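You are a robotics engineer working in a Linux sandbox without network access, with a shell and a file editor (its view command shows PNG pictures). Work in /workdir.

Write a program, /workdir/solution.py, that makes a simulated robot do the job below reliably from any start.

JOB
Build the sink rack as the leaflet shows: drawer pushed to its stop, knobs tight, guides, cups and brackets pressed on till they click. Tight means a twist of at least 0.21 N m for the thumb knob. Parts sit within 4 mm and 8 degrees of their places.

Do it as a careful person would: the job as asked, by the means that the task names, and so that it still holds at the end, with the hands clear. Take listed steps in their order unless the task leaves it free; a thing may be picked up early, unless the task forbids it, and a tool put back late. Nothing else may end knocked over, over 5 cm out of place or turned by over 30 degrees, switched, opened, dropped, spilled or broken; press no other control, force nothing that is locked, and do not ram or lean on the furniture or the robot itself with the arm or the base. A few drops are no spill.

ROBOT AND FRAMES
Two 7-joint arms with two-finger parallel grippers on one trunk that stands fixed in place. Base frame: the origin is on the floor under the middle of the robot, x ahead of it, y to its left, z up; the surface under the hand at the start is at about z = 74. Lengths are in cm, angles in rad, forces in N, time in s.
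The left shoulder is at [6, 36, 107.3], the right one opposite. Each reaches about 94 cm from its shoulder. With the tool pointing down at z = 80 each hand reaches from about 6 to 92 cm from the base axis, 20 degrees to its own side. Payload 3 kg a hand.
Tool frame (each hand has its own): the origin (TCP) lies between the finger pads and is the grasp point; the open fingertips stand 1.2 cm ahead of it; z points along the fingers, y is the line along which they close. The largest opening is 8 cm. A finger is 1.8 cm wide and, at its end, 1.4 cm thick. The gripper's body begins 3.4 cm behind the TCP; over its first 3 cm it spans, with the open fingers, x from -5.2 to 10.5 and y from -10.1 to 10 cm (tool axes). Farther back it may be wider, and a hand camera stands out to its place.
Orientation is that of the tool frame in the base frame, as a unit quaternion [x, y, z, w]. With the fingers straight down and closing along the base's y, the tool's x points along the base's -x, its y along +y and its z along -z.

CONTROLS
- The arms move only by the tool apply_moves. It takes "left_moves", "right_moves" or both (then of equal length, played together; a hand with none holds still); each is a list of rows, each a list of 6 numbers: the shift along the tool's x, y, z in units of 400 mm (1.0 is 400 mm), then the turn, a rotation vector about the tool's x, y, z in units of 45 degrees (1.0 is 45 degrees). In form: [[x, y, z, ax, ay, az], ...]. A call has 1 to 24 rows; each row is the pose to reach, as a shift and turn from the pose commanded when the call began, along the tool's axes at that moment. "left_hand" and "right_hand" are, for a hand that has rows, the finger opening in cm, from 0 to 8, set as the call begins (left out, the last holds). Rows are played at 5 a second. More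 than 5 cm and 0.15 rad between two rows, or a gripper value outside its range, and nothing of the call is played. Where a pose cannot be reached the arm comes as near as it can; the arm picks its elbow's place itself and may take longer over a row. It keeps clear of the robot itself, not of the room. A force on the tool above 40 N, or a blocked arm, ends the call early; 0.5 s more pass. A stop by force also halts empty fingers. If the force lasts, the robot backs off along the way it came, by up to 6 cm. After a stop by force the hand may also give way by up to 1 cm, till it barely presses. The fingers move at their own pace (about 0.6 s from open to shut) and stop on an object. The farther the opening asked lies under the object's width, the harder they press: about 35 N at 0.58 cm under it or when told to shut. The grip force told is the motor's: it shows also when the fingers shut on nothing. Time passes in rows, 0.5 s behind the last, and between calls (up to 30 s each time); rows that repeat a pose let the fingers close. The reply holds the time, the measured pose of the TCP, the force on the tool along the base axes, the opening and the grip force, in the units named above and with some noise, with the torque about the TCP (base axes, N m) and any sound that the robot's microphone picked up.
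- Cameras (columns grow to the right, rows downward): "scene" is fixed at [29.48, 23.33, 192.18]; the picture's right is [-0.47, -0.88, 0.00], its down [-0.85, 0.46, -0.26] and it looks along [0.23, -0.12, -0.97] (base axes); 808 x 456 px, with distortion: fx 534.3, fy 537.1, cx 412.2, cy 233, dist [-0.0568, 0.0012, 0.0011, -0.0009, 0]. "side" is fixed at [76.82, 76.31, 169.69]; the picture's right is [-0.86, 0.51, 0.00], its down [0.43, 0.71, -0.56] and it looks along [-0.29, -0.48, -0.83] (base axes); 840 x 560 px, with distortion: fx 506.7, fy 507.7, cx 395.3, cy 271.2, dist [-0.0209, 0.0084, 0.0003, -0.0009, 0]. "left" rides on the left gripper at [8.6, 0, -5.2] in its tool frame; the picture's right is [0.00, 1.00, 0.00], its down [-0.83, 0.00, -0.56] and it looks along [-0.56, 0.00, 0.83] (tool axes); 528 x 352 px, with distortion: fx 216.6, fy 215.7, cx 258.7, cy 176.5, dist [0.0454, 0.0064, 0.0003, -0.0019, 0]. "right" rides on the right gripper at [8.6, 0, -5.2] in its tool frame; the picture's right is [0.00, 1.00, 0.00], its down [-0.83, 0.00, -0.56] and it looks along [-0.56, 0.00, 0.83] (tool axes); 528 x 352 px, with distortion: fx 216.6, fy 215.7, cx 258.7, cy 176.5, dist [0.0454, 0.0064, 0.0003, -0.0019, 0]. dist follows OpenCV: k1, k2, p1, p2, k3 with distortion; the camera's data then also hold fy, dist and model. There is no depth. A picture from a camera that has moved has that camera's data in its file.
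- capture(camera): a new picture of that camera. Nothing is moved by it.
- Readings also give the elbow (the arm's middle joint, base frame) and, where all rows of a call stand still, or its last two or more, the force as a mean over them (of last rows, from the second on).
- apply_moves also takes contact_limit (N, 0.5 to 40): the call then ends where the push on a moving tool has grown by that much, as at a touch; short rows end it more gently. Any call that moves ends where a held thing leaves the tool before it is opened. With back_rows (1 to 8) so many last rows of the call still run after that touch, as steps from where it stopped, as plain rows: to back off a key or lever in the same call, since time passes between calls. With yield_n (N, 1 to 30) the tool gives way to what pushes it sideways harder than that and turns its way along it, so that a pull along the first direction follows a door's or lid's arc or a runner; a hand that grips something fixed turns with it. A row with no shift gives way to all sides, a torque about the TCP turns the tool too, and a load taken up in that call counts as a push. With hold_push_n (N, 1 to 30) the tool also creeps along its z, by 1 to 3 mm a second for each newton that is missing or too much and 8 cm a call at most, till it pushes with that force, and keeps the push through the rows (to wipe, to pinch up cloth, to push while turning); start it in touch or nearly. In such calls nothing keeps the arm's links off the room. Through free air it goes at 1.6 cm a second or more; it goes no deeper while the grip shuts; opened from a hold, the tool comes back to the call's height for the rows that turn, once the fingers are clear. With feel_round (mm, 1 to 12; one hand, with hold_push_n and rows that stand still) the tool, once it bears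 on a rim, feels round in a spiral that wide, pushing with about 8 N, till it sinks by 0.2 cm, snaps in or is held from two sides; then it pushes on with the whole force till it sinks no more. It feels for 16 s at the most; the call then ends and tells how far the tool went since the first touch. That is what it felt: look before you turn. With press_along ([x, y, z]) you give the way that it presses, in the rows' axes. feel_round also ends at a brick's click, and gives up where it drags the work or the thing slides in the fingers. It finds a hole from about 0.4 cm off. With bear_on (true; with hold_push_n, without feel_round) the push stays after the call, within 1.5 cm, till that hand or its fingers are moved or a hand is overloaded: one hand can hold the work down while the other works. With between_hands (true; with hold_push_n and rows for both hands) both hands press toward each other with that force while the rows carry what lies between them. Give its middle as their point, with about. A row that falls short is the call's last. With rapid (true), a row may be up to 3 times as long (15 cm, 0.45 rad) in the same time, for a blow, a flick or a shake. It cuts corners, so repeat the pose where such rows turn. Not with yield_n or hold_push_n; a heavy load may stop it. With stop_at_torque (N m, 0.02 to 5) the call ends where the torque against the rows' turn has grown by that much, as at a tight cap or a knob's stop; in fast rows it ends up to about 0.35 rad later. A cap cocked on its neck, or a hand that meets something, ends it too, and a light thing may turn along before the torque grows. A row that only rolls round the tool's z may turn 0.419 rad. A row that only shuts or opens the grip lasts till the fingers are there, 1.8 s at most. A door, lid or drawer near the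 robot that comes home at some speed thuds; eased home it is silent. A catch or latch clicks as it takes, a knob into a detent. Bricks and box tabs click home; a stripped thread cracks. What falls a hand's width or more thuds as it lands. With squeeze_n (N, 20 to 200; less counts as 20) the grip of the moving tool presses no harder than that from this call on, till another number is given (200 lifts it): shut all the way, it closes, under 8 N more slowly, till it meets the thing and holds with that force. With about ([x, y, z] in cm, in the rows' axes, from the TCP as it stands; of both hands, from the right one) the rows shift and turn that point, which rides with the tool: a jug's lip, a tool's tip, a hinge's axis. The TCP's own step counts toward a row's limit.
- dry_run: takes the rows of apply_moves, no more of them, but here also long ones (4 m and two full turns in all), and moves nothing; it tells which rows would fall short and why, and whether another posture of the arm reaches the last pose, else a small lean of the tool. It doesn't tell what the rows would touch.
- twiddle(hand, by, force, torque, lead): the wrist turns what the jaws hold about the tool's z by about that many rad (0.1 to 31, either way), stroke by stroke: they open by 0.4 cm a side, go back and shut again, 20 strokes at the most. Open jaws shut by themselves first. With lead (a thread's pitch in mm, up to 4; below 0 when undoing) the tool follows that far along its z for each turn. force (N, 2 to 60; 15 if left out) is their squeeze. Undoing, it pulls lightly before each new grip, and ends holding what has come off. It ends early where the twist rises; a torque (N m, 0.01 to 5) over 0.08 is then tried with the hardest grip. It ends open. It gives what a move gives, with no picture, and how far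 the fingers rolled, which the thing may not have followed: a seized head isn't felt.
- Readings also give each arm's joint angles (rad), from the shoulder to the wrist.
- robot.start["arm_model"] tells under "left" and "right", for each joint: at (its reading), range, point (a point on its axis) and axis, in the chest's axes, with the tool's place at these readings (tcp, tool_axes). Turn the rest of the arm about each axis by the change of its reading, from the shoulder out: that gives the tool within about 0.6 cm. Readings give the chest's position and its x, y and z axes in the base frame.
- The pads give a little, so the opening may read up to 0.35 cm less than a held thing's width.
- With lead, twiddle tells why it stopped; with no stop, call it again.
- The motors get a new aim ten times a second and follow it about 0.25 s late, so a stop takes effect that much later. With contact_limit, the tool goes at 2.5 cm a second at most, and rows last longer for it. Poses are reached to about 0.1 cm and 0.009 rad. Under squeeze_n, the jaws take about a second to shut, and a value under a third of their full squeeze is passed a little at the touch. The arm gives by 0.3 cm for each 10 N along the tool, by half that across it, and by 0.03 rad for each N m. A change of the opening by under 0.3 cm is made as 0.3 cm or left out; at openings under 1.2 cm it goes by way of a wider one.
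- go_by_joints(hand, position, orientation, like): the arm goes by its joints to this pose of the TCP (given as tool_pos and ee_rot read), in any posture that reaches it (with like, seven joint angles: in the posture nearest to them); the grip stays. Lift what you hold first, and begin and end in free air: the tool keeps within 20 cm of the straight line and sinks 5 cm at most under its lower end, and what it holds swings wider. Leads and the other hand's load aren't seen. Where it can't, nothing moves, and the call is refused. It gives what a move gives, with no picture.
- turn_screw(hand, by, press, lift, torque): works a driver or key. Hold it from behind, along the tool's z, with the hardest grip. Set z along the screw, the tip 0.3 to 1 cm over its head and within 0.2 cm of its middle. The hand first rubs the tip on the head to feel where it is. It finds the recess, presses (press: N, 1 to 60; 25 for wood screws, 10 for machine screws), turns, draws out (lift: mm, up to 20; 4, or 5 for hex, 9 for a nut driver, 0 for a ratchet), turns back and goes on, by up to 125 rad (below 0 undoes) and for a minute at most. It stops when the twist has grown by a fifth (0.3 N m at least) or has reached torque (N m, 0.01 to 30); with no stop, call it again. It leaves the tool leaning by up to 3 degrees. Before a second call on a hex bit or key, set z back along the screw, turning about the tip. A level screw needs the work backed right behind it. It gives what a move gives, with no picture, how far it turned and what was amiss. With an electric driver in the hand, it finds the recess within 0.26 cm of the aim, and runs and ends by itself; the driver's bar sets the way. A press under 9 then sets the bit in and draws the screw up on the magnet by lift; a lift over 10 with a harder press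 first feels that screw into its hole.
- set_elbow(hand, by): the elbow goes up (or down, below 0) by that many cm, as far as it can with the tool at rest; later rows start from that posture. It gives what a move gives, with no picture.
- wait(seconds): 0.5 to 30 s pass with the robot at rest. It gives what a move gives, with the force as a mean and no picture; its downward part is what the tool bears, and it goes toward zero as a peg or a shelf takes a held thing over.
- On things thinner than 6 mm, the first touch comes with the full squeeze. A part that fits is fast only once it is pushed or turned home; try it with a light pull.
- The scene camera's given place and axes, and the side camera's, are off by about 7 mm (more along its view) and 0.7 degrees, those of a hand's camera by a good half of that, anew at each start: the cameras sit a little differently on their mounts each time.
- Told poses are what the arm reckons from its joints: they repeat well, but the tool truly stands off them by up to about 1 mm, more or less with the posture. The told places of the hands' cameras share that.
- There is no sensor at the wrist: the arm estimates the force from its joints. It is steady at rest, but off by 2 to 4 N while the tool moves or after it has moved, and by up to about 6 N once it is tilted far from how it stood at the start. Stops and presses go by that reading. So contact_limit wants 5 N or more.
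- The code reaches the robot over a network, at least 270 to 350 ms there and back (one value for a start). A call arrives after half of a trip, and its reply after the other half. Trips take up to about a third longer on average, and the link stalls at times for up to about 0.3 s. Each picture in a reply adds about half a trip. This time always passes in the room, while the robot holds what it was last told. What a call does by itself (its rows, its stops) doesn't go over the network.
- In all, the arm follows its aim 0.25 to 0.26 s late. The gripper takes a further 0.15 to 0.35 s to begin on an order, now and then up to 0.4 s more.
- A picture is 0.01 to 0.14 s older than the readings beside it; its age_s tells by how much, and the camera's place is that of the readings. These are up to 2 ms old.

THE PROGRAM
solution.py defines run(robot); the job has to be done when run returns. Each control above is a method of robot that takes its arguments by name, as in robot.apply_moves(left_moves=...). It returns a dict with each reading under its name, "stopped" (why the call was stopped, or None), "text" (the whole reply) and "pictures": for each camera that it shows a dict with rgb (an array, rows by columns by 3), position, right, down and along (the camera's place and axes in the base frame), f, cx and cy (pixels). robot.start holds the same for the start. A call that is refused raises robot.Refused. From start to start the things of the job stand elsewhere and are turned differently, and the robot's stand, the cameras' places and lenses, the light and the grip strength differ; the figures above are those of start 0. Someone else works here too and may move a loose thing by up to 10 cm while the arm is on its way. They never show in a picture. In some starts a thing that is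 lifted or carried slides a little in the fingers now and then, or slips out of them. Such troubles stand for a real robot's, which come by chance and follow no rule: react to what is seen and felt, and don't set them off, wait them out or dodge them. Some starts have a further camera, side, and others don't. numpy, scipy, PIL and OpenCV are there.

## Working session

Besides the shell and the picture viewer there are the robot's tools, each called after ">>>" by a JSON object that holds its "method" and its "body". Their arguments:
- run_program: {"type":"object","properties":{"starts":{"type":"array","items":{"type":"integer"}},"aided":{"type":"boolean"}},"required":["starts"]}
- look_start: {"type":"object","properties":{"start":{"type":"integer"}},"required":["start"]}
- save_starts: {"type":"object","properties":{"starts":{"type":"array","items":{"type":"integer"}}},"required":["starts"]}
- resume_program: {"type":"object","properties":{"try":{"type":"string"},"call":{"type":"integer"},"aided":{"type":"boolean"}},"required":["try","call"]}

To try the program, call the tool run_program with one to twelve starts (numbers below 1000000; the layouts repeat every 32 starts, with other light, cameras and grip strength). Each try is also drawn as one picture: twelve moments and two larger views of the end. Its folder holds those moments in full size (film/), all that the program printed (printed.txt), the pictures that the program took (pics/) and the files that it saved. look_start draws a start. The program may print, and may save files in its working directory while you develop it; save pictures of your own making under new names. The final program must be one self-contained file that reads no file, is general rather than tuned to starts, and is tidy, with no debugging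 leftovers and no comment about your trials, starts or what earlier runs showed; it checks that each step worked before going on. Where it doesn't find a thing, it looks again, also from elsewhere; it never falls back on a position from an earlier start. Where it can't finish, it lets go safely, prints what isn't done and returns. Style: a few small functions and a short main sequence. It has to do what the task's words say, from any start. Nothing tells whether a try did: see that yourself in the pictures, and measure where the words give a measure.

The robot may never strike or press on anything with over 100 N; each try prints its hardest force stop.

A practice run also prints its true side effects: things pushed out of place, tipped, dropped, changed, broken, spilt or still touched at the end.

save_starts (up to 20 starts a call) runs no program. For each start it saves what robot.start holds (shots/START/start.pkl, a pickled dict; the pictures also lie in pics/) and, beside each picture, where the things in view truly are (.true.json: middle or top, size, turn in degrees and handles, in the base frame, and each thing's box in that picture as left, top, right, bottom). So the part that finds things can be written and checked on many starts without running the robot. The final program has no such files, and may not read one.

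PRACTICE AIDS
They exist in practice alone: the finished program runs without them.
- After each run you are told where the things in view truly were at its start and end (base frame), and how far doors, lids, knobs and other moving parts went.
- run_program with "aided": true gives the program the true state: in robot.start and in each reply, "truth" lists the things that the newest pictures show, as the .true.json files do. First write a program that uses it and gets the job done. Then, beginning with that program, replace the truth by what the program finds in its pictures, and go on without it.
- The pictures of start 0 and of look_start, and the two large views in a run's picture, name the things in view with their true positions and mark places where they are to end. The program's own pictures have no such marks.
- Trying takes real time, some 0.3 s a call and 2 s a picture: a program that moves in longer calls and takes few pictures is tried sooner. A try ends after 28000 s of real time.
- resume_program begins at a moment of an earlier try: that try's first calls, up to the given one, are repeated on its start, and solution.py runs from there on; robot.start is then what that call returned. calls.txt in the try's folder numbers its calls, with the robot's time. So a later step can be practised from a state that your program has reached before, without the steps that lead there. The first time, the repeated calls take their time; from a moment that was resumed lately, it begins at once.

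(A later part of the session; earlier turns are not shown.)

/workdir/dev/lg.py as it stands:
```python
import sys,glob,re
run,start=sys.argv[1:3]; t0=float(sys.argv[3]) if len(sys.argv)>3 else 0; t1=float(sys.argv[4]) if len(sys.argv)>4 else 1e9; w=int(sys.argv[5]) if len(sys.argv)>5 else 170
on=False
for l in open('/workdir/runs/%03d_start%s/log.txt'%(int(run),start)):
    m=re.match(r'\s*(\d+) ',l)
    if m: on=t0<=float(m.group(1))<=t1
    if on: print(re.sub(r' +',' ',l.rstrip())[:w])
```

```bash
cd /workdir; cat src/c_motion.py src/f_stock.py
```

```text
# ------------------------------------------------------------------ room to move

class Relief:
    """How high things stand over each spot of the table, as they are and grown sideways."""
    CELL, CORNER, SIZE = 0.2, np.array([15.0, -80.0]), np.array([520, 880])

    def __init__(self, things, ground):
        self.top = ground.astype(np.float32)
        for thing in things:
            for piece in thing.kind.shape.pieces:
                self.add(piece, thing.pose)
        self.near, self.wide = (cv2.dilate(self.top, np.ones((size, size))) for size in (3, 21))

    def crowding(self):
        """How much stands round each spot."""
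        return cv2.GaussianBlur(self.wide - TABLE, (0, 0), 5 / self.CELL)

    def add(self, piece, pose):
        corners = carry(pose, piece.corners)
        cells = (corners[:, :2] - self.CORNER) / self.CELL
        low, high = (np.clip(end, 0, self.SIZE).astype(int) for end in (cells.min(0) - 1, cells.max(0) + 2))
        if (high > low).all():
            covered = np.zeros(high - low, np.uint8)
            cv2.fillConvexPoly(covered, cv2.convexHull(((cells - low)[:, ::-1] * 16).astype(np.int32)), 1, shift=4)
            spots = self.CORNER + (np.argwhere(covered) + low) * self.CELL - pose[:2, 3]
            normals = piece.normals @ pose[:3, :3].T
            up = normals[:, 2] > 0.3
            roof = pose[2, 3] + ((piece.offsets[up] - spots @ normals[up, :2].T) / normals[up, 2]).min(1)
            window = self.top[low[0]:high[0], low[1]:high[1]]
            window[covered > 0] = np.maximum(window[covered > 0], np.minimum(roof, corners[:, 2].max()))

    @classmethod
    def under(cls, points, layer):
        cells = np.clip(np.rint((points[..., :2] - cls.CORNER) / cls.CELL).astype(int), 0, cls.SIZE - 1)
        return layer[cells[..., 0], cells[..., 1]]

    def headroom(self, points, layer):
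        """Least height of each set of points over what lies under them."""
        return (points[..., 2] - self.under(points, layer)).min(-1)


BALL_BOTTOM = np.vstack([-Z] + [np.c_[circle(np.sin(a), sides=10), np.full(10, -np.cos(a))] for a in (0.7, 1.35)])


def undersides(balls):
    points = balls[..., None, :3] + balls[..., None, 3:] * BALL_BOTTOM
    return points.reshape(*balls.shape[:-2], -1, 3)


def apart(balls, others):
    """Least gap between two sets of balls (x, y, z, radius)."""
    a, b = balls[..., :, None, :], others[..., None, :, :]
    return (np.linalg.norm(a[..., :3] - b[..., :3], axis=-1) - a[..., 3] - b[..., 3]).min((-1, -2))


def between(start, goal, step=4.7, long_way=False):
    """Poses on the straight way to the goal; `long_way` rolls the other way round the tool's axis."""
    change = inv(start) @ goal
    x, y, z, w = Rotation.from_matrix(change[:3, :3]).as_quat()
    roll = (np.degrees(2 * np.arctan2(z, w)) + 180) % 360 - 180
    swing = twist(change @ turn(Z, -roll))[3:]
    roll -= 360 * np.sign(roll) * long_way
    angle = np.hypot(np.linalg.norm(swing), np.radians(roll))
    count = int(max(np.linalg.norm(change[:3, 3]) / step, angle / 0.14)) + 1
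    return [start @ untwist(np.r_[change[:3, 3], swing] * t) @ turn(Z, roll * t) for t in np.arange(1, count + 1) / count]


def arch(heights):
    """The lowest line without dips that stays over the heights."""
    line = np.array(heights, float)
    for i, j in itertools.combinations(range(len(line)), 2):
        line[i:j + 1] = np.maximum(line[i:j + 1], np.linspace(heights[i], heights[j], j - i + 1))
    return line


# ------------------------------------------------------------------ the arms

DOWN = frame((0, 0, 0), -Z, Y)
EASY_POSTURE = np.array([0, 0.2, 0, 1.9, 0, 1.0, 0])
POSTURE_PULL = np.array([0, 0, 0.25, 0, 0.08, 0, 0])
CRAMP = np.array([8, 8, 8, 18, 8, 8, 8])
EASY_REACH, FULL_REACH, LOOSE_TOP = 51, 79, TABLE + 6


@dataclass
class Way:
    """Poses that `rise` and `poses` that go on to a goal. The arm would `miss` them by that much; the way is `clear` if the
    other arm leaves room, and `smooth` if the arm's present posture suits it."""
    rise: list
    poses: list
    miss: float
    clear: bool
    smooth: bool


class Arm:
    """One arm: its readings, its kinematics and what it holds (`load`, by `grip`, at `hold` in the tool's frame)."""

    def __init__(self, shop, side):
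        self.shop, self.side, self.load, self.grip, self.hold = shop, side, None, None, SAME
        start = shop.robot.start
        model, chest = start['arm_model'][side], np.array(start['chest axes'])
        self.at, self.home, self.limits = self.joints, self.pose, np.array(model['range'])
        self.limits[3, 0], self.limits[5] = 0.5, (-0.1, 3.0)
        self.axes, self.pivots = np.array(model['axis']) @ chest, np.array(model['point']) @ chest + start['chest position']
        self.screws = np.zeros((7, 4, 4))
        self.screws[:, :3, :3] = np.cross(np.eye(3), unit(self.axes)[:, None])
        self.screws[:, :3, 3] = np.cross(self.pivots, unit(self.axes))
        self.camera_fix = SAME

    def reading(self, name):
        return np.array(self.shop.readings[f'{self.side}_{name}'], float)

    @property
    def joints(self):
        return self.reading('joint angles')

    @property
    def width(self):
        return float(self.reading('width'))

    @property
    def pose(self):
        pose = shift(self.reading('tool_pos'))
        pose[:3, :3] = Rotation.from_quat(self.reading('ee_rot')).as_matrix()
        return pose

    @property
    def other(self):
        return next(arm for arm in self.shop.arms if arm is not self)

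    def reach(self, spot):
        return np.linalg.norm((spot - self.pivots[0])[:2])

    def chain(self, joints):
        """Tool poses, and the joints' pivots and axes, for many postures."""
        angles = (joints - self.at)[:, :, None, None]
        steps = SAME + np.sin(angles) * self.screws + (1 - np.cos(angles)) * (self.screws @ self.screws)
        links = np.stack(list(itertools.accumulate(steps.swapaxes(0, 1), np.matmul)), axis=1)
        pivots, axes = (np.einsum('nkij,kj->nki', links[..., :3, :3], v) for v in (self.pivots, self.axes))
        return links[:, 6] @ self.home, pivots + links[..., :3, 3], axes

    def approach(self, joints, goals, pull):
        """One step of the postures toward the goals, and how far off they were."""
        tools, pivots, axes = self.chain(joints)
        turning = Rotation.from_matrix(goals[:, :3, :3] @ tools[:, :3, :3].swapaxes(1, 2)).as_rotvec()
        miss = np.c_[(goals - tools)[:, :3, 3] / 40, turning]
        size = np.linalg.norm(miss, axis=1, keepdims=True)
        lever = np.concatenate([np.cross(axes, tools[:, None, :3, 3] - pivots) / 40, axes], axis=2)
        cramp = np.maximum(0, self.limits[:, 0] + 0.4 - joints) - np.maximum(0, joints - self.limits[:, 1] + 0.4)
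        drift = pull * (0.3 * cramp - POSTURE_PULL * joints)
        wanted = miss * np.minimum(1, 0.6 / (size + 1e-9)) - np.einsum('nki,nk->ni', lever, drift)
        step = lever @ np.linalg.solve(lever.swapaxes(1, 2) @ lever + 2e-3 * np.eye(6), wanted[..., None])
        return joints + drift + step[..., 0], size[:, 0] * 40

    def strain(self, joints):
        """A cost for postures near the ends of the joints' travel or with a twisted arm."""
        margin = np.minimum(joints - self.limits[:, 0], self.limits[:, 1] - joints)
        cost = np.maximum(0, 0.5 - margin) ** 2 @ CRAMP + 0.25 * joints[:, 4] ** 2 + 0.25 * joints[:, 2] ** 2
        return np.where(margin.min(1) > 0.08, cost, np.inf)

    def postures(self, goals):
        """A posture for each goal and its strain, endless where the goal is out of reach."""
        joints, roll = np.tile(EASY_POSTURE, (len(goals), 1)), self.limits[6].mean()
        for pull in [1] * 16 + [0] * 5:
            joints, miss = self.approach(joints, goals, pull)
            joints[:, :6] = np.clip(joints[:, :6], *self.limits[:6].T)
            joints[:, 6] = (joints[:, 6] - roll + np.pi) % (2 * np.pi) + roll - np.pi
        return joints, np.where(miss < 0.3, self.strain(joints), np.inf)

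    def follow(self, poses):
        """The postures along a way from where the arm is, and the worst miss on it."""
        joints, postures, worst = self.joints[None], [], 0
        for pose in poses:
            for pull in (0.5, 0, 0):
                joints, miss = self.approach(joints, pose[None], pull)
                joints = np.clip(joints, *self.limits.T)
            postures.append(joints[0])
            worst = max(worst, miss[0])
        return np.array(postures), worst

    def balls(self, joints=None):
        """Balls that cover the arm (the first six) and its hand, for each posture."""
        tools, pivots, axes = self.chain(self.joints[None] if joints is None else joints)
        wrist, elbow = pivots[:, 5], pivots[:, 3]
        centres = [wrist + 6 * axes[:, 5], wrist - 6 * axes[:, 5], 0.7 * wrist + 0.3 * elbow, 0.4 * wrist + 0.6 * elbow,
                   elbow, (elbow + pivots[:, 0]) / 2]
        centres = np.concatenate([np.stack(centres, axis=1), carry(tools, HAND_BALLS[:, :3])], axis=1)
        radii = np.r_[6, 6, 8.5, 8.5, 9, 9, HAND_BALLS[:, 3]]
        return np.concatenate([centres, np.broadcast_to(radii[:, None], (*centres.shape[:2], 1))], axis=2)

    def boxes(self):
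        """Boxes that cover the hand and its load, in the tool's frame."""
        if not self.load:
            return hand_boxes(0, WIDEST)
        corners = carry(self.hold, self.load.kind.shape.corners)
        return np.vstack([hand_boxes(self.width, self.width), [[corners.min(0), corners.max(0)]]])

    def arm_gaps(self, joints, others):
        """Least gap between this arm and the other, but for that between the hands, for each pair of postures."""
        mine, theirs = self.balls(joints), self.other.balls(others)
        return np.minimum(apart(mine[:, :6], theirs), apart(mine, theirs[:, :6]))

    def gaps(self, joints):
        """How near this arm comes to the other in each of the postures."""
        hands = box_gaps(self.boxes(), self.other.boxes(), inv(self.chain(joints)[0]) @ self.other.pose)
        return np.minimum(hands, self.arm_gaps(joints, self.other.joints[None]))

    def keeps_clear(self, joints, clearance):
        """Whether the postures stay that far from the other arm, or about as far as this arm is now."""
        return self.gaps(joints).min() > min(clearance, self.gaps(self.joints[None])[0] - 0.5)

    def costs(self, goals, relief):
        """Strain of each goal, endless where the arm cannot take it or would touch things; and the postures."""
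        joints, strain = self.postures(goals)
        clear = relief.headroom(undersides(self.balls(joints)[:, :6]), relief.wide) > 0
        return np.where(clear & (backed(goals, 6)[:, 0, 3] < self.shop.wall - 15), strain, np.inf), joints

    def outline(self):
        """Points of the hand and its load, or of the empty hand at any opening, in the tool's frame."""
        if not self.load:
            return hand_skin(0, WIDEST)
        return np.vstack([hand_skin(*[round(self.width, 1)] * 2), carry(self.hold, self.load.kind.shape.points[::3])])

    def play(self, poses, opening=None, **options):
        """Moves through the poses; returns the last reply."""
        if opening is not None:
            options[f'{self.side}_hand'] = float(np.clip(opening, 0, WIDEST))
        for first in range(0, len(poses), 21):
            batch = np.array(between(self.pose, poses[first]) + poses[first + 1:first + 21])
            rows = twist(inv(self.pose) @ batch) / np.repeat([40, np.pi / 4], 3)
            reply = self.shop.call('apply_moves', **{f'{self.side}_moves': rows.tolist()}, **options)
            if reply['stopped'] or np.greater(gap(self.pose, batch[-1]), (1.5, 4)).any():
                break
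        return reply

    def glide(self, poses, opening=None):
        """Moves through the poses in free air."""
        stopped = self.play(poses, opening)['stopped']
        if stopped:
            raise Trouble(f'the {self.side} arm was stopped: {stopped}')

    def slide(self, goal, step=2.5, opening=None):
        self.glide(between(self.pose, goal, step), opening)

    def withdraw(self, distance):
        """Draws the hand back along its axis, slowly at first."""
        start = self.pose
        self.slide(backed(start, 3), 0.8)
        self.slide(backed(start, distance), 3.5)

    def route(self, goal, relief, clearance, long_way=False, inland=False):
        """The way up, over whatever stands between or may have been put there, and down to the goal."""
        start, (step, margin) = self.pose, (2.3, 1.5 + self.load.kind.shape.radius / 4) if self.load else (3.5, 1.5)
        level = np.array([start] + between(start, goal, step, long_way))
        if inland:
            level[:, :2, 3] = self.shop.drawn_in(level[:, :2, 3])
        room = relief.headroom(carry(level, self.outline()), np.maximum(relief.wide, LOOSE_TOP))
        heights = level[:, 2, 3] + np.maximum(0, margin - room)
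        for _ in range(2):
            level[:, 2, 3] = arch(heights)
            joints, miss = self.follow(level)
            room = relief.headroom(undersides(self.balls(joints)[:, :6]), relief.wide)
            heights = level[:, 2, 3] + np.maximum(0, 1 - room)
            if room.min() > 0:
                break
        level[:, 2, 3] = arch(heights)
        rise = between(start, level[0], step) + [level[0]] if level[0, 2, 3] > start[2, 3] + 0.2 else []
        poses = [pose for a, b in zip(level, level[1:]) for pose in between(a, b)]
        poses += [level[-1]] + between(level[-1], goal, 2.3) if level[-1, 2, 3] > goal[2, 3] + 0.01 else []
        twisted = abs(self.joints[2]) > 1.4 and not self.shop.holder
        return Way(rise, poses + [goal], miss, self.keeps_clear(joints, clearance), miss < 3 and not twisted)

    def way_to(self, goal, clearance):
        """The best way to the goal. A load is kept away from the table's edges if the arm can manage it."""
        relief = self.shop.relief()
        way = self.route(goal, relief, clearance, inland=bool(self.load))
        if self.load and not (way.clear and way.miss < 1):
            way = self.route(goal, relief, clearance)
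        return way if way.miss < 1 else min(way, self.route(goal, relief, clearance, long_way=True), key=lambda way: way.miss)

    def aloft(self, pose):
        """The pose lifted high over the table and drawn in to within easy reach."""
        out = (pose[:3, 3] - self.pivots[0]) * (1, 1, 0)
        return shift(Z * max(0, 116 - pose[2, 3]) - unit(out) * max(0, np.linalg.norm(out) - 68)) @ pose

    def swing_over(self, goal):
        """Takes the tool toward the goal in a fresh posture by way of the joints, high over the table, as far as the robot finds a way."""
        high, above = self.aloft(self.pose), self.aloft(goal)
        way = self.route(high, self.shop.relief(), 0.5)
        if not way.clear:
            return
        self.glide(way.rise + way.poses)
        stops = np.array([shift((high - above)[:3, 3] * part) @ above for part in (0, 0.3, 0.6, 1)] + [high])
        for stop, posture, strain in zip(stops, *self.postures(stops)):
            with contextlib.suppress(Blocked):
                if np.isfinite(strain) and self.keeps_clear(posture[None], 1):
                    self.shop.call('go_by_joints', hand=self.side, position=stop[:3, 3].tolist(),
                                   orientation=Rotation.from_matrix(stop[:3, :3]).as_quat().tolist(), like=posture.tolist())
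                    return
        DEBUG and print('  no swing', self.side, self.joints.round(1))

    def pursue(self, way, opening=None):
        """Follows the way, or else swings over its end and comes down. The fingers open once they have room."""
        goal = way.poses[-1]
        for swing in (not (way.clear and way.smooth), True):
            if swing:
                self.swing_over(goal)
                way = self.way_to(goal, 0.5)
            if way.clear and way.miss < 3:
                if way.rise and (opening or 0) > self.width + 1:
                    self.glide(way.rise)
                    way.rise = []
                self.glide(way.rise + way.poses, opening)
                if np.less(gap(self.pose, goal), (1, 3)).all():
                    return
        raise Blocked(f'the {self.side} arm finds no way')

    def travel(self, goal, opening=None, clearance=3.0):
        """Takes the tool to the goal, clear of the things and of the other arm, which makes room if its hand is empty."""
        way = self.way_to(goal, clearance)
        if not (self.other.load or way.clear and way.smooth):
            self.other.park()
            way = self.way_to(goal, clearance)
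        if not way.clear:
            raise Blocked('the other arm is in the way')
        self.pursue(way, opening)

    def park(self):
        """Takes the hand out of the way, if it can."""
        rest = shift(40, self.pivots[0, 1] * 1.45, 112) @ DOWN
        if gap(self.pose, rest)[0] > 5:
            with contextlib.suppress(Blocked):
                self.pursue(self.way_to(rest, 0.5))


# ------------------------------------------------------------------ taking stock

def table_top(views):
    """Map of how far inside the table's edge each spot is."""
    def steps(brightness):
        return np.convolve(brightness, np.repeat([1, -1], 8), 'same')

    bright, top = plan(views, 'pale', TABLE) > 0.45, np.zeros(Relief.SIZE, np.uint8)
    front, depth = steps(bright.mean(1))[10:250].argmax() + 10, int(TABLE_DEPTH / Relief.CELL)
    sides = steps(bright[front:front + depth // 2].mean(0))
    top[front:front + depth, sides[:Relief.SIZE[1] // 2].argmax():sides[:-10].argmin()] = 1
    return Relief.CELL * (cv2.distanceTransform(top, cv2.DIST_L2, 3) - cv2.distanceTransform(1 - top, cv2.DIST_L2, 3))


def cloths(views):
    """Heights of the cloths on the table."""
    cloth = (plan(views, 'blue', TABLE + 1) + plan(views, 'red', TABLE + 1) > 0.35).astype(np.uint8)
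    cloth = cv2.morphologyEx(cloth, cv2.MORPH_CLOSE, np.ones((3, 3)))
    cloth &= cv2.dilate(cv2.erode(cloth, np.ones((19, 19))), np.ones((49, 49)))
    return TABLE + np.minimum(4, 1.5 * Relief.CELL * cv2.distanceTransform(cloth, cv2.DIST_L2, 3))


def likeliest(kind, poses, views, others):
    """The merit and pose of a big thing that stands level near one of the poses."""
    judge = Judge(kind, carry(np.array(poses), kind.shape.middle).mean(0), views, others, 5, 10)
    best = np.argsort([judge.score(pose) for pose in poses])[-3:]
    things = [Thing(kind, judge.climb(poses[k], kind.spread(poses[k]) * ALONG_TABLE / 2, 50)[1]) for k in best]
    return best_of((merit(thing, views, others, kind.slack(thing.pose) * (2, 2, 0, 0, 0, 1)), thing.pose) for thing in things)


def relocate(thing, views, others):
    """The merit and pose of a big thing that stands where it stood, or has been pushed somewhat with all that is fitted on it."""
    poses = [shift(x, y, 0) @ thing.pose @ turn(Z, yaw) for x in range(-12, 13, 2) for y in range(-12, 13, 2) for yaw in range(-24, 25, 8)]
    stayed, apart_from_it = Thing(thing.kind, thing.pose), [other for other in others if not (other.fitted and thing.fitted)]
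    return best_of([(1.1 * refit(stayed, views, others), stayed.pose), likeliest(thing.kind, poses, views, apart_from_it)])


def furnish(shop, kind, poses, views):
    """Adds a tray or the leaflet, which stands near one of the poses."""
    worth, pose = likeliest(kind, poses, views, shop.things)
    if worth:
        shop.things.append(Thing(kind, pose))


def behind(base):
    """Where the leaflet may stand."""
    return [shift(base.middle[0] + x, base.middle[1] + y, TABLE) @ turn(Z, yaw) @ LEAFLET.rests[0]
            for x in np.arange(14, 31, 1.5) for y in np.arange(-9, 10, 1.5) for yaw in range(-105, -74, 6)]


def beneath(part):
    """Where the tray under a part may lie."""
    return [shift(part.middle[0] + x, part.middle[1] + y, TABLE) @ turn(Z, -90) for x in range(-17, 6, 2) for y in range(-13, 10, 2)]


def survey(shop, forward, sideways, distance, slants):
    """Pictures of the whole table."""
    views = []
    for arm, columns in zip(shop.arms, sideways):
        for k, y in enumerate(columns):
            for x in forward[::(-1) ** k]:
                views += look(arm, (x, y, TABLE), distance, 1, slants)
    return views


def calibrate(arm):
    """Finds how the hand's camera really sits, from pictures of the base; returns these."""
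    base, others = arm.shop.base, arm.shop.without(arm.shop.base)
    for _ in range(3):
        views = look(arm, carry(base.pose, [(u, v, 2) for u, v in STUDS]), 19, 5, (8, 30, 48))
        for reach in (1, 1.5, 1):
            trial, arm.camera_fix, agreement = Thing(BASE, base.pose), SAME, 0
            for _ in range(2 * (len(views) > 3)):
                trial.pose[2, 3] = TABLE
                agreement = fit(trial, views, others, BASE.slack(base.pose) * (reach, reach, 0.2, 0.5, 0.5, reach), camera_spread=CAMERA_SLACK)
            DEBUG and print(arm.side, len(views), round(agreement, 2), (twist(arm.camera_fix) * [1, 1, 1, 57, 57, 57]).round(2), trial.middle.round(2))
            if agreement > 0.33:
                base.pose = trial.pose
                return views
        arm.camera_fix = SAME
        inspect(arm, base)
    raise Trouble(f'the {arm.side} camera cannot be calibrated')


def within(distance, middle):
    return lambda spot: np.linalg.norm((spot - middle)[:2]) < distance


def close_views(arm, thing, count=2, farther=0, had=(), slants=SLANTS):
    """Pictures of the thing; a free other hand takes those that this one cannot."""
    points, views = carry(thing.pose, thing.kind.shape.points[::len(thing.kind.shape.points) // 14]), []
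    for taker in (arm,) if arm.shop.holder else (arm, arm.other):
        if len(views) < count:
            views += look(taker, points, 10 + thing.kind.shape.radius + farther, count - len(views), slants, [thing], [*had, *views])
    return views


def inspect(arm, thing):
    """Looks closely at a loose thing, or for it round its place, and corrects its pose. Returns the views that show it."""
    shop, kind = arm.shop, thing.kind
    for count, farther in ((2, 0), (2, 10), (3, 0)):
        views = close_views(arm, thing, count, farther)
        worth, pose = search(kind, views, shop.without(thing), within(14, thing.middle), [thing.pose])
        DEBUG and print('inspect', kind.name, thing.middle.round(1), len(views), round(worth, 2), pose is None or np.round(gap(pose, thing.pose), 1))
        moved = worth > DOUBTFUL and np.linalg.norm(carry(pose, kind.shape.middle) - thing.middle)
        if worth > DOUBTFUL:
            thing.pose = pose
        if worth > SURE and moved < 3 and not farther:
            return views
        if worth < DOUBTFUL and farther:
            break
    return []


def gather(shop, kind, views, closely, leads=()):
    """Adds what the views show of the missing things of that kind."""
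    refuted = []
    while shop.missing(kind) and len(refuted) < 3:
        worth, pose = search(kind, views, shop.things, lambda spot: shop.at_hand(spot) and not any(near(spot) for near in refuted), leads)
        DEBUG and print('gather', kind.name, round(worth, 2), pose is None or carry(pose, kind.shape.middle).round(1))
        if worth < DOUBTFUL:
            return
        thing, leads = Thing(kind, pose), ()
        shop.things.append(thing)
        if closely and not inspect(shop.handiest_arm(thing.middle), thing):
            shop.things.remove(thing)
            refuted.append(within(3, carry(pose, kind.shape.middle)))


def find_loose_parts(shop, views, sure):
    """Adds the missing parts that the views show, and looks closely at all but those that it is sure of."""
    for kind in COUNTS:
        gather(shop, kind, views, False)
    for kind in COUNTS:
        for thing in shop.loose(kind):
            if thing not in sure and not inspect(shop.handiest_arm(thing.middle), thing):
                shop.things.remove(thing)
        gather(shop, kind, views, True)


def review(shop):
    """Surveys the table closely, and finds anew the trays and the loose parts that are no longer where they were."""
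    forward = np.arange(RANDOM.uniform(36, 46), 92, 16)
    sideways = np.array([(14, 31, 48, 65), (2, -15, -32, -49)]) + RANDOM.uniform(-6, 6)
    views = survey(shop, forward, sideways, 21, (5, 15, 28))
    for thing in [thing for kind in COUNTS for thing in shop.loose(kind)]:
        if merit(Thing(thing.kind, thing.pose), views, shop.without(thing)) < DOUBTFUL:
            DEBUG and print('review: gone', thing.kind.name, thing.middle.round(1))
            shop.things.remove(thing)
    for tray in shop.all(DRAWER_TRAY) + shop.all(SHELF_TRAY):
        worth, pose = relocate(tray, views, shop.without(tray))
        DEBUG and print('review: tray', round(worth, 2), pose is None or np.round(gap(pose, tray.pose), 1))
        if worth > DOUBTFUL:
            tray.pose = pose
    find_loose_parts(shop, views, list(shop.things))


def look_again(shop, kind):
    """Looks for a missing thing round and under where one was last seen, then all over the table. It may now lie askew."""
    if kind in shop.last_seen:
        last, relief = shop.last_seen.pop(kind), shop.relief()
        kind.leans = kind.leans or [turn(axis, side * 8) for axis in (X, Y) for side in SIDES]
        last.pose = raised(last.pose, -relief.headroom(carry(last.pose, kind.shape.points), relief.top))
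        shop.things.append(last)
        ring = last.middle + np.c_[circle(5, sides=8), np.zeros(8)]
        views = look(shop.handiest_arm(last.middle), ring, 22 + kind.shape.radius / 2, 4, (10, 25, 40), [last])
        shop.things.remove(last)
        gather(shop, kind, views, True, [last.pose])
    if shop.missing(kind):
        review(shop)


def find_big_parts(shop):
    """Surveys the table, if need be again from elsewhere, till the big parts are found; returns the views."""
    views = []
    for offset in (0, 7, -7):
        views += survey(shop, np.add((50, 76), offset), np.add(((12, 35, 58), (10, -15, -40)), offset), 33, (10, 22))
        shop.table = table_top(views)
        for kind in (BASE, DRAWER, POST, SHELF, CUP):
            gather(shop, kind, views, False)
        if not any(map(shop.missing, (BASE, DRAWER, POST, SHELF))):
            break
    for kind in filter(shop.missing, (BASE, DRAWER, SHELF)):
        raise Trouble(f'the {kind.name} is nowhere to be seen')
    return views


def take_stock(shop):
    """Finds all the parts and the things round them, and calibrates the cameras."""
    shop.things, shop.known = [], False
    overview = find_big_parts(shop)
    views, cloth = list(overview), cloths(overview)
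    base = shop.base
    furnish(shop, LEAFLET, behind(base), views)
    base.fitted, shop.known, shop.ground = True, True, np.maximum(cloth, TABLE + 4)
    for arm in shop.arms[::-1]:
        views += calibrate(arm)
    shop.things = shop.without(*shop.all(CUP))
    furnish(shop, DRAWER_TRAY, beneath(shop.all(DRAWER)[0]), views)
    furnish(shop, SHELF_TRAY, beneath(shop.all(SHELF)[0]), views)
    for thing in shop.without(base):
        (settle if thing.kind in COUNTS else refit)(thing, views, shop.without(thing))
    shop.table, shop.ground = table_top(overview), cloths(overview)
    find_loose_parts(shop, views, shop.without(*shop.all(DRAWER)))


CAMERA_SLACK = np.repeat([0.25, 0.005], 3)
DEBUG = 0
```

```bash
cd /workdir/dev; python lg.py 28 29 1380 1480 200; echo ......; python lg.py 28 29 2100 3260 200 | head -230
```

```text
1403 held right 2 1.44 [0.4 0.36] [-0.03 -0. -0. 0.01 0.59 0.11]
1410 clasp left 2.8 2.64 31.9 [-1.3 1.3 1.9] -0.07
1414 held left 2 2.64 [0.52 0.51] [-0.04 -0. -0.04 -0.33 2.65 -0. ]
1419 options left 0.0 6.8 240
1422 the knob has left the left hand
1445 find rack 3 1.42 [0.04 0.09]
1445 rack 3 0.62 [-0. -0. 0.01 -0.02 -0.02 -0. ]
1474 gather knob 1.15 [74.8 -1.2 75.4]
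1480 inspect knob [74.8 -1.2 75.4] 2 1.11 [0. 0.7]
......
2105 STOP 757 the twist at the wrist rose to the torque asked for
2105 twiddle fingers rolled: 2.81 | strokes: 4 | stopped: the twist at the wrist rose to the torque asked for [-0.22 0.08 -0.06] [1.1 2.6 2.3] 4.12 [-0.36 0.14 0.64 2.34 -0.13 0.69 -1.04]
2111 rack 2 0.49 [-0.04 -0.06 -0.08 0. 0.05 0.12]
2111 check knob 0.78 2 [-0.06 -0.05 -0.05 -0.13 0.73 -0.73] 0.08 0.7
2113 CHECKPOINT 11 763
2121 inspect knob [74.7 -1.2 75.4] 2 1.12 [0.1 0.1]
2121 drag knob [74.7 -1.3 75.4] [-1.4 -1.4 0. ] [-0.09 0.33 -0.94]
2125 front 0.99
2125 shift [0.04 0.24]
2139 inspect knob [74.7 -1.3 75.3] 2 1.05 [0.3 0.8]
2139 pick knob [74.9 -1.5 75.4] left [0. 0. 3.5] 2.8 0.7 inf 0.0 0.45 [-0.7 -0.71 -0. ]
2139 there is no way to take the knob
2157 find rack 3 1.37 [0.04 0.02]
2157 rack 3 0.6 [ 0. -0. -0.01 -0.1 -0.03 -0.01]
2179 inspect knob [74.9 -1.5 75.4] 2 1.08 [0.1 0.4]
2179 drag knob [74.9 -1.4 75.4] [-1.4 -1.4 0. ] [-0.09 0.33 -0.94]
2181 front 1.03
2181 shift [0.03 0.49]
2189 touch [0.27 0.25] [-3.2 1.1 -0.1] ose now lies on the row's line, as far along as the tool got
2191 press 7 {}
2198 inspect knob [73.5 -2.9 75.4] 2 1.21 [2.1 9.6]
2198 drag knob [73. -0.6 75.4] [-0.5 -1.9 0. ] [-0.24 0.52 -0.82]
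2203 front 1.06
2203 shift [0.01 0.06]
2210 touch [0.39 0.29] [-3.1 -1.7 -0.4] ose now lies on the row's line, as far along as the tool got
2212 press 7 {}
2221 inspect knob [72.5 -2.6 75.4] 2 0.93 [ 1.5 14.6]
2221 pick knob [72.3 -1.3 75.2] left [0. 0. 3.5] 2.8 0.7 inf 0.0 0.45 [-0.58 -0.78 -0.25]
2221 there is no way to take the knob
2244 find rack 3 1.37 [0.03 0.06]
2244 rack 3 0.61 [ 0.01 -0. -0.03 -0.05 -0.04 -0.01]
2262 inspect knob [72.3 -1.3 75.2] 2 1.05 [0.1 0.8]
2262 pick knob [72.4 -1.2 75.1] left [0. 0. 3.5] 2.8 0.7 inf 0.0 0.45 [-0.58 -0.77 -0.25]
2262 there is no way to take the knob
2262 shift rack shelf [-1.9 0.5 0. ]
2273 clasp left 0.39 0.4 31.6 [-1. 0.8 2.6] 0.03
2276 shifted [-1.65 0.45 0.09] [ 5.9 -1.2 2.1] 0.4 842
2301 find rack 3 1.36 [0.38 1.38]
2301 rack 3 0.56 [-0. -0. 0.03 -0. -0.04 0. ]
2320 inspect knob [72.4 -1.2 75.1] 2 1.05 [0. 0.5]
2320 pick knob [72.4 -1.3 75.2] left [0. 0. 3.5] 2.8 0.7 inf 0.0 0.45 [-0.59 -0.77 -0.26]
2320 there is no way to take the knob
2340 find rack 3 1.31 [0.01 0.04]
2340 rack 3 0.56 [ 0. -0. -0. -0.03 0.08 -0.01]
2360 inspect knob [72.4 -1.3 75.2] 2 1.05 [0. 0.4]
2360 pick knob [72.4 -1.3 75.2] left [0. 0. 3.5] 2.8 0.7 inf 0.0 0.45 [-0.59 -0.77 -0.26]
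2360 there is no way to take the knob
2360 shift rack shelf [-2. 0. 0.]
2380 clasp left 0.39 0.4 32.3 [-1.3 3.2 3.2] 0.05
2382 shifted [-1.75 0.06 0.06] [6.1 1.3 2.7] 0.4 882
2408 find rack 3 1.34 [0.28 1.02]
2408 rack 3 0.54 [-0.01 -0.01 0.01 -0.06 -0.07 0.01]
2427 inspect knob [72.4 -1.3 75.2] 2 1.06 [0. 0.8]
2427 drag knob [72.4 -1.3 75.2] [-1.7 -1. 0. ] [-0.13 0.31 -0.94]
2432 front 1.08
2432 shift [0.01 0.07]
2447 inspect knob [72.4 -1.3 75.2] 2 1.06 [0.1 0.7]
2447 pick knob [72.3 -1.3 75.2] left [0. 0. 3.5] 2.8 0.7 inf 0.0 0.45 [-0.59 -0.77 -0.26]
2447 there is no way to take the knob
2460 find rack 3 1.33 [0.01 0.1 ]
2460 rack 3 0.56 [ 0. -0. -0.01 -0.01 0.02 0. ]
2549 review: tray 1.64 [0. 0.1]
2549 review: tray 1.5 [0.1 0. ]
2562 inspect knob [72.3 -1.3 75.2] 2 1.04 [0. 0.2]
2562 drag knob [72.3 -1.3 75.2] [-1.7 -1. 0. ] [-0.13 0.32 -0.94]
2567 front 1.05
2567 shift [0.01 0.19]
2575 touch [0.32 0.2 ] [-0.5 0.1 0.9] ose now lies on the row's line, as far along as the tool got
2578 press 7 {}
2585 inspect knob [70.7 -2.2 75.2] 2 1.04 [0.6 3.7]
2585 drag knob [71.1 -1.7 75.2] [1.7 1. 0. ] [-0.19 0.54 -0.82]
2589 front 1.08
2589 shift [0.02 0.28]
2596 touch [0.41 0.48] [-1.7 0.1 -0.3] ose now lies on the row's line, as far along as the tool got
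2598 press 7 {}
2607 inspect knob [72.8 -0.7 75.2] 2 1.12 [ 0.8 18.3]
2607 drag knob [72.6 -0.9 75.4] [-1.4 -1.4 0. ] [-0.28 0.5 -0.82]
2612 front 1.06
2612 shift [0.03 0.07]
2619 touch [0.39 0.34] [-3.2 -1. 0.3] ose now lies on the row's line, as far along as the tool got
2622 press 7 {}
2630 inspect knob [71.2 -2.2 75.4] 2 0.98 [ 1.6 13.2]
2630 pick knob [70.9 -1. 75.1] left [0. 0. 3.5] 2.8 0.7 inf 0.0 0.45 [-0.53 -0.82 -0.23]
2630 there is no way to take the knob
2656 find rack 3 1.37 [0.03 0.06]
2656 rack 3 0.62 [ 0. 0.01 -0.02 0.14 0.05 0.01]
2673 inspect knob [70.9 -1. 75.1] 2 1.09 [0. 2.]
2673 pick knob [70.9 -1. 75.1] left [0. 0. 3.5] 2.8 0.7 inf 0.0 0.45 [-0.54 -0.8 -0.25]
2673 there is no way to take the knob
2673 shift rack shelf [-2. 0. 0.]
2683 clasp right 0.39 0.4 32.0 [-2.1 -1.4 -0.4] 0.01
2685 shifted [-1.64 -0.11 -0.01] [ 5.8 -1. -1.9] 0.4 1044
2705 find rack 3 1.3 [0.26 0.46]
2705 rack 3 0.61 [ 0.01 0.01 -0.05 0.01 -0.07 -0.04]
2714 inspect knob [70.9 -1. 75.1] 2 1.03 [0.1 2.5]
2714 drag knob [70.9 -1. 75.1] [-1.4 -1.4 0. ] [-0.26 0.51 -0.82]
2718 front 1.06
2718 shift [0.03 0.13]
2726 touch [0.41 0.34] [-2.2 -0.2 0.1] ose now lies on the row's line, as far along as the tool got
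2728 press 7 {}
2737 inspect knob [69.5 -2.4 75.2] 2 0.98 [1.1 2. ]
2737 pick knob [69. -1.4 75.2] left [0. 0. 3.5] 2.8 0.7 inf 0.0 0.45 [-0.53 -0.81 -0.25]
2737 there is no way to take the knob
2749 find rack 3 1.29 [0.08 0.59]
2749 rack 3 0.58 [-0.02 0.01 0.08 -0.08 -0.04 -0.02]
2765 inspect knob [69. -1.4 75.2] 2 1.03 [0. 1.7]
2765 pick knob [69. -1.4 75.2] left [0. 0. 3.5] 2.8 0.7 inf 0.0 0.45 [-0.53 -0.82 -0.23]
2765 there is no way to take the knob
2765 shift rack shelf [-1.9 0.5 0. ]
2780 clasp right 0.39 0.4 31.7 [-2.5 1.7 0.7] 0.02
2782 shifted [-1.43 0.26 0. ] [ 4.8 -3.4 0.1] 0.4 1091
2799 find rack 3 1.28 [0.38 1.79]
2799 rack 3 0.6 [-0. 0.01 -0.1 0.08 0.01 -0.01]
2809 inspect knob [69. -1.4 75.2] 2 1.01 [0. 1.4]
2809 drag knob [69. -1.4 75.2] [1.7 1. 0. ] [-0.26 0.51 -0.82]
2812 front 1.14
2812 shift [0.01 0.11]
2819 touch [0.45 0.37] [-2.1 0. 0.8] ose now lies on the row's line, as far along as the tool got
2822 press 7 {}
2831 inspect knob [70.7 -0.4 75.2] 2 1.07 [ 1.1 23.9]
2831 pick knob [69.3 -0.5 75.4] left [0. 0. 3.5] 2.8 0.7 inf 0.0 0.45 [-0.23 -0.97 -0. ]
2831 there is no way to take the knob
2852 find rack 3 1.25 [0.12 0.51]
2852 rack 3 0.58 [-0.02 0. 0.09 -0.11 0.02 -0.06]
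2887 inspect knob [69.3 -0.5 75.4] 2 1.1 [0.1 0.7]
2887 drag knob [69.3 -0.5 75.4] [ 0.5 -1.9 0. ] [-0.17 0.55 -0.82]
2891 front 1.14
2891 shift [0.04 0.41]
2898 touch [0.38 0.26] [-2.2 -1. -0.4] ose now lies on the row's line, as far along as the tool got
2900 press 7 {}
2909 inspect knob [69.8 -2.4 75.3] 2 1.09 [ 1.9 13.9]
2909 pick knob [69.2 -0.7 75.2] left [0. 0. 3.5] 2.8 0.7 inf 0.0 0.45 [-0.2 -0.95 -0.24]
2909 there is no way to take the knob
2909 shift rack shelf [-6. 0. 0.]
2926 clasp right 0.39 0.4 31.8 [-2.3 -0.7 0.1] -0.03
2930 shifted [-5.56 -0.09 0.19] [5.5 1.8 0.4] 0.4 1151
2948 find rack 3 1.37 [0.17 0.04]
2948 rack 3 0.59 [ 0. -0. -0.05 0.04 -0.04 0.03]
2958 inspect knob [69.2 -0.7 75.2] 2 1.02 [0. 1.6]
2958 drag knob [69.2 -0.8 75.2] [1. 1.7 0. ] [ 0. 0. -1.]
2974 front 1.06
2974 shift [0.03 0.1 ]
2981 touch [0.39 0.08] [-1.4 1.5 0.9] ose now lies on the row's line, as far along as the tool got
2984 press 7 {}
2995 inspect knob [70.2 0.8 75.2] 2 0.9 [ 0.8 14.9]
2995 pick knob [70.2 0.4 75.4] left [0.5 0.2 1.9] 3.76 0.7 12.5 2.5 0.85 [-0.01 0. -1. ]
3001 front 1.02
3001 shift [0.03 0.38]
3006 clasp left 3.76 5.2 0.0 [-1.6 2. 1.2] 0.56
3010 the left hand did not get hold of the knob
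3022 find rack 3 1.34 [0.09 0.49]
3022 rack 3 0.57 [-0.01 -0. 0.03 0.01 0.12 0.01]
3128 review: tray 1.63 [0.1 0.3]
3128 review: tray 1.65 [0.1 0.1]
3146 inspect knob [70.2 0.4 75.4] 2 0.95 [0.1 0.6]
3146 pick knob [70.2 0.4 75.4] left [0.5 0.2 1.9] 3.76 0.7 12.0 2.1 0.85 [-0.01 0. -1. ]
3151 front 1.03
3151 shift [0.01 0.31]
3156 clasp left 3.76 5.2 0.1 [-0.8 1.1 2. ] 0.53
3159 the left hand did not get hold of the knob
3179 find rack 3 1.35 [0.01 0.01]
3179 rack 3 0.56 [ 0. 0. -0.01 0.03 0.05 0. ]
3192 inspect knob [70.2 0.4 75.4] 2 0.9 [0. 0.3]
3192 pick knob [70.2 0.4 75.4] left [0.5 0.2 1.9] 3.76 0.7 12.4 2.5 0.85 [-0.01 0. -1. ]
3198 front 1.02
3198 shift [0.03 0.48]
3202 clasp left 3.76 5.2 0.0 [-0.7 1.1 1.7] 0.52
3205 the left hand did not get hold of the knob
3218 find rack 3 1.32 [0.04 0.04]
3218 rack 3 0.55 [ 0. -0. 0. -0.01 -0.07 -0. ]
3232 inspect knob [70.2 0.4 75.4] 2 0.97 [0. 0.4]
3232 pick knob [70.2 0.4 75.4] left [0.5 0.2 1.9] 3.76 0.7 12.0 2.1 0.85 [-0.01 0. -1. ]
3238 front 1.06
3238 shift [0.01 0.27]
3242 clasp left 3.76 5.2 0.1 [-2.3 1.9 1.8] 0.57
3246 the left hand did not get hold of the knob
3247 CHECKPOINT 12 1311
3257 inspect bracket [ 79.1 -34. 74.8] 2 1.23 [0.1 0.2]
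3257 pick bracket [ 79.2 -34. 74.8] right [-0.9 0. 0.8] 1.1 0.7 9.2 0.4 0.9 [ 0.27 0.03 -0.96]
```

```bash
cd /workdir/dev; cat sh.py | head -40; cat rs.py; python sh.py 28 29 2958 3010 4 0.7
```

```text
from off import *
import sys
a=sys.argv[1:]; show(int(a[0]),int(a[1]),float(a[2]),float(a[3]),int(a[4]) if len(a)>4 else 3,float(a[5]) if len(a)>5 else 1.0,model=len(a)<7)
"""a Shop as it was at a picture of a run"""
from plan import *
def shop_at(run,start,t):
    r=Run(run,start); i=max(k for k,c in enumerate(r.clocks) if c<=t+0.6); st=r.states[i]
    shop=shop_of(r.dir+'/cp_0.pkl'); shop.things=r.things(i)
    for a in shop.arms:
        d=st['arms'][a.side]; R=shop.readings
        R[a.side+'_tool_pos'],R[a.side+'_ee_rot'],R[a.side+'_joint angles'],R[a.side+'_width']=d['pose'][:3,3],Rotation.from_matrix(d['pose'][:3,:3]).as_quat(),d['joints'],d['width']
        a.hold,a.camera_fix,a.load=d['hold'],d['fix'],d['load'] and r.thing(d['load'])
        if a.load: a.grip=min(a.load.kind.grips,key=lambda g:np.abs(g.pose-inv(a.hold)).sum())
    return shop,r
```

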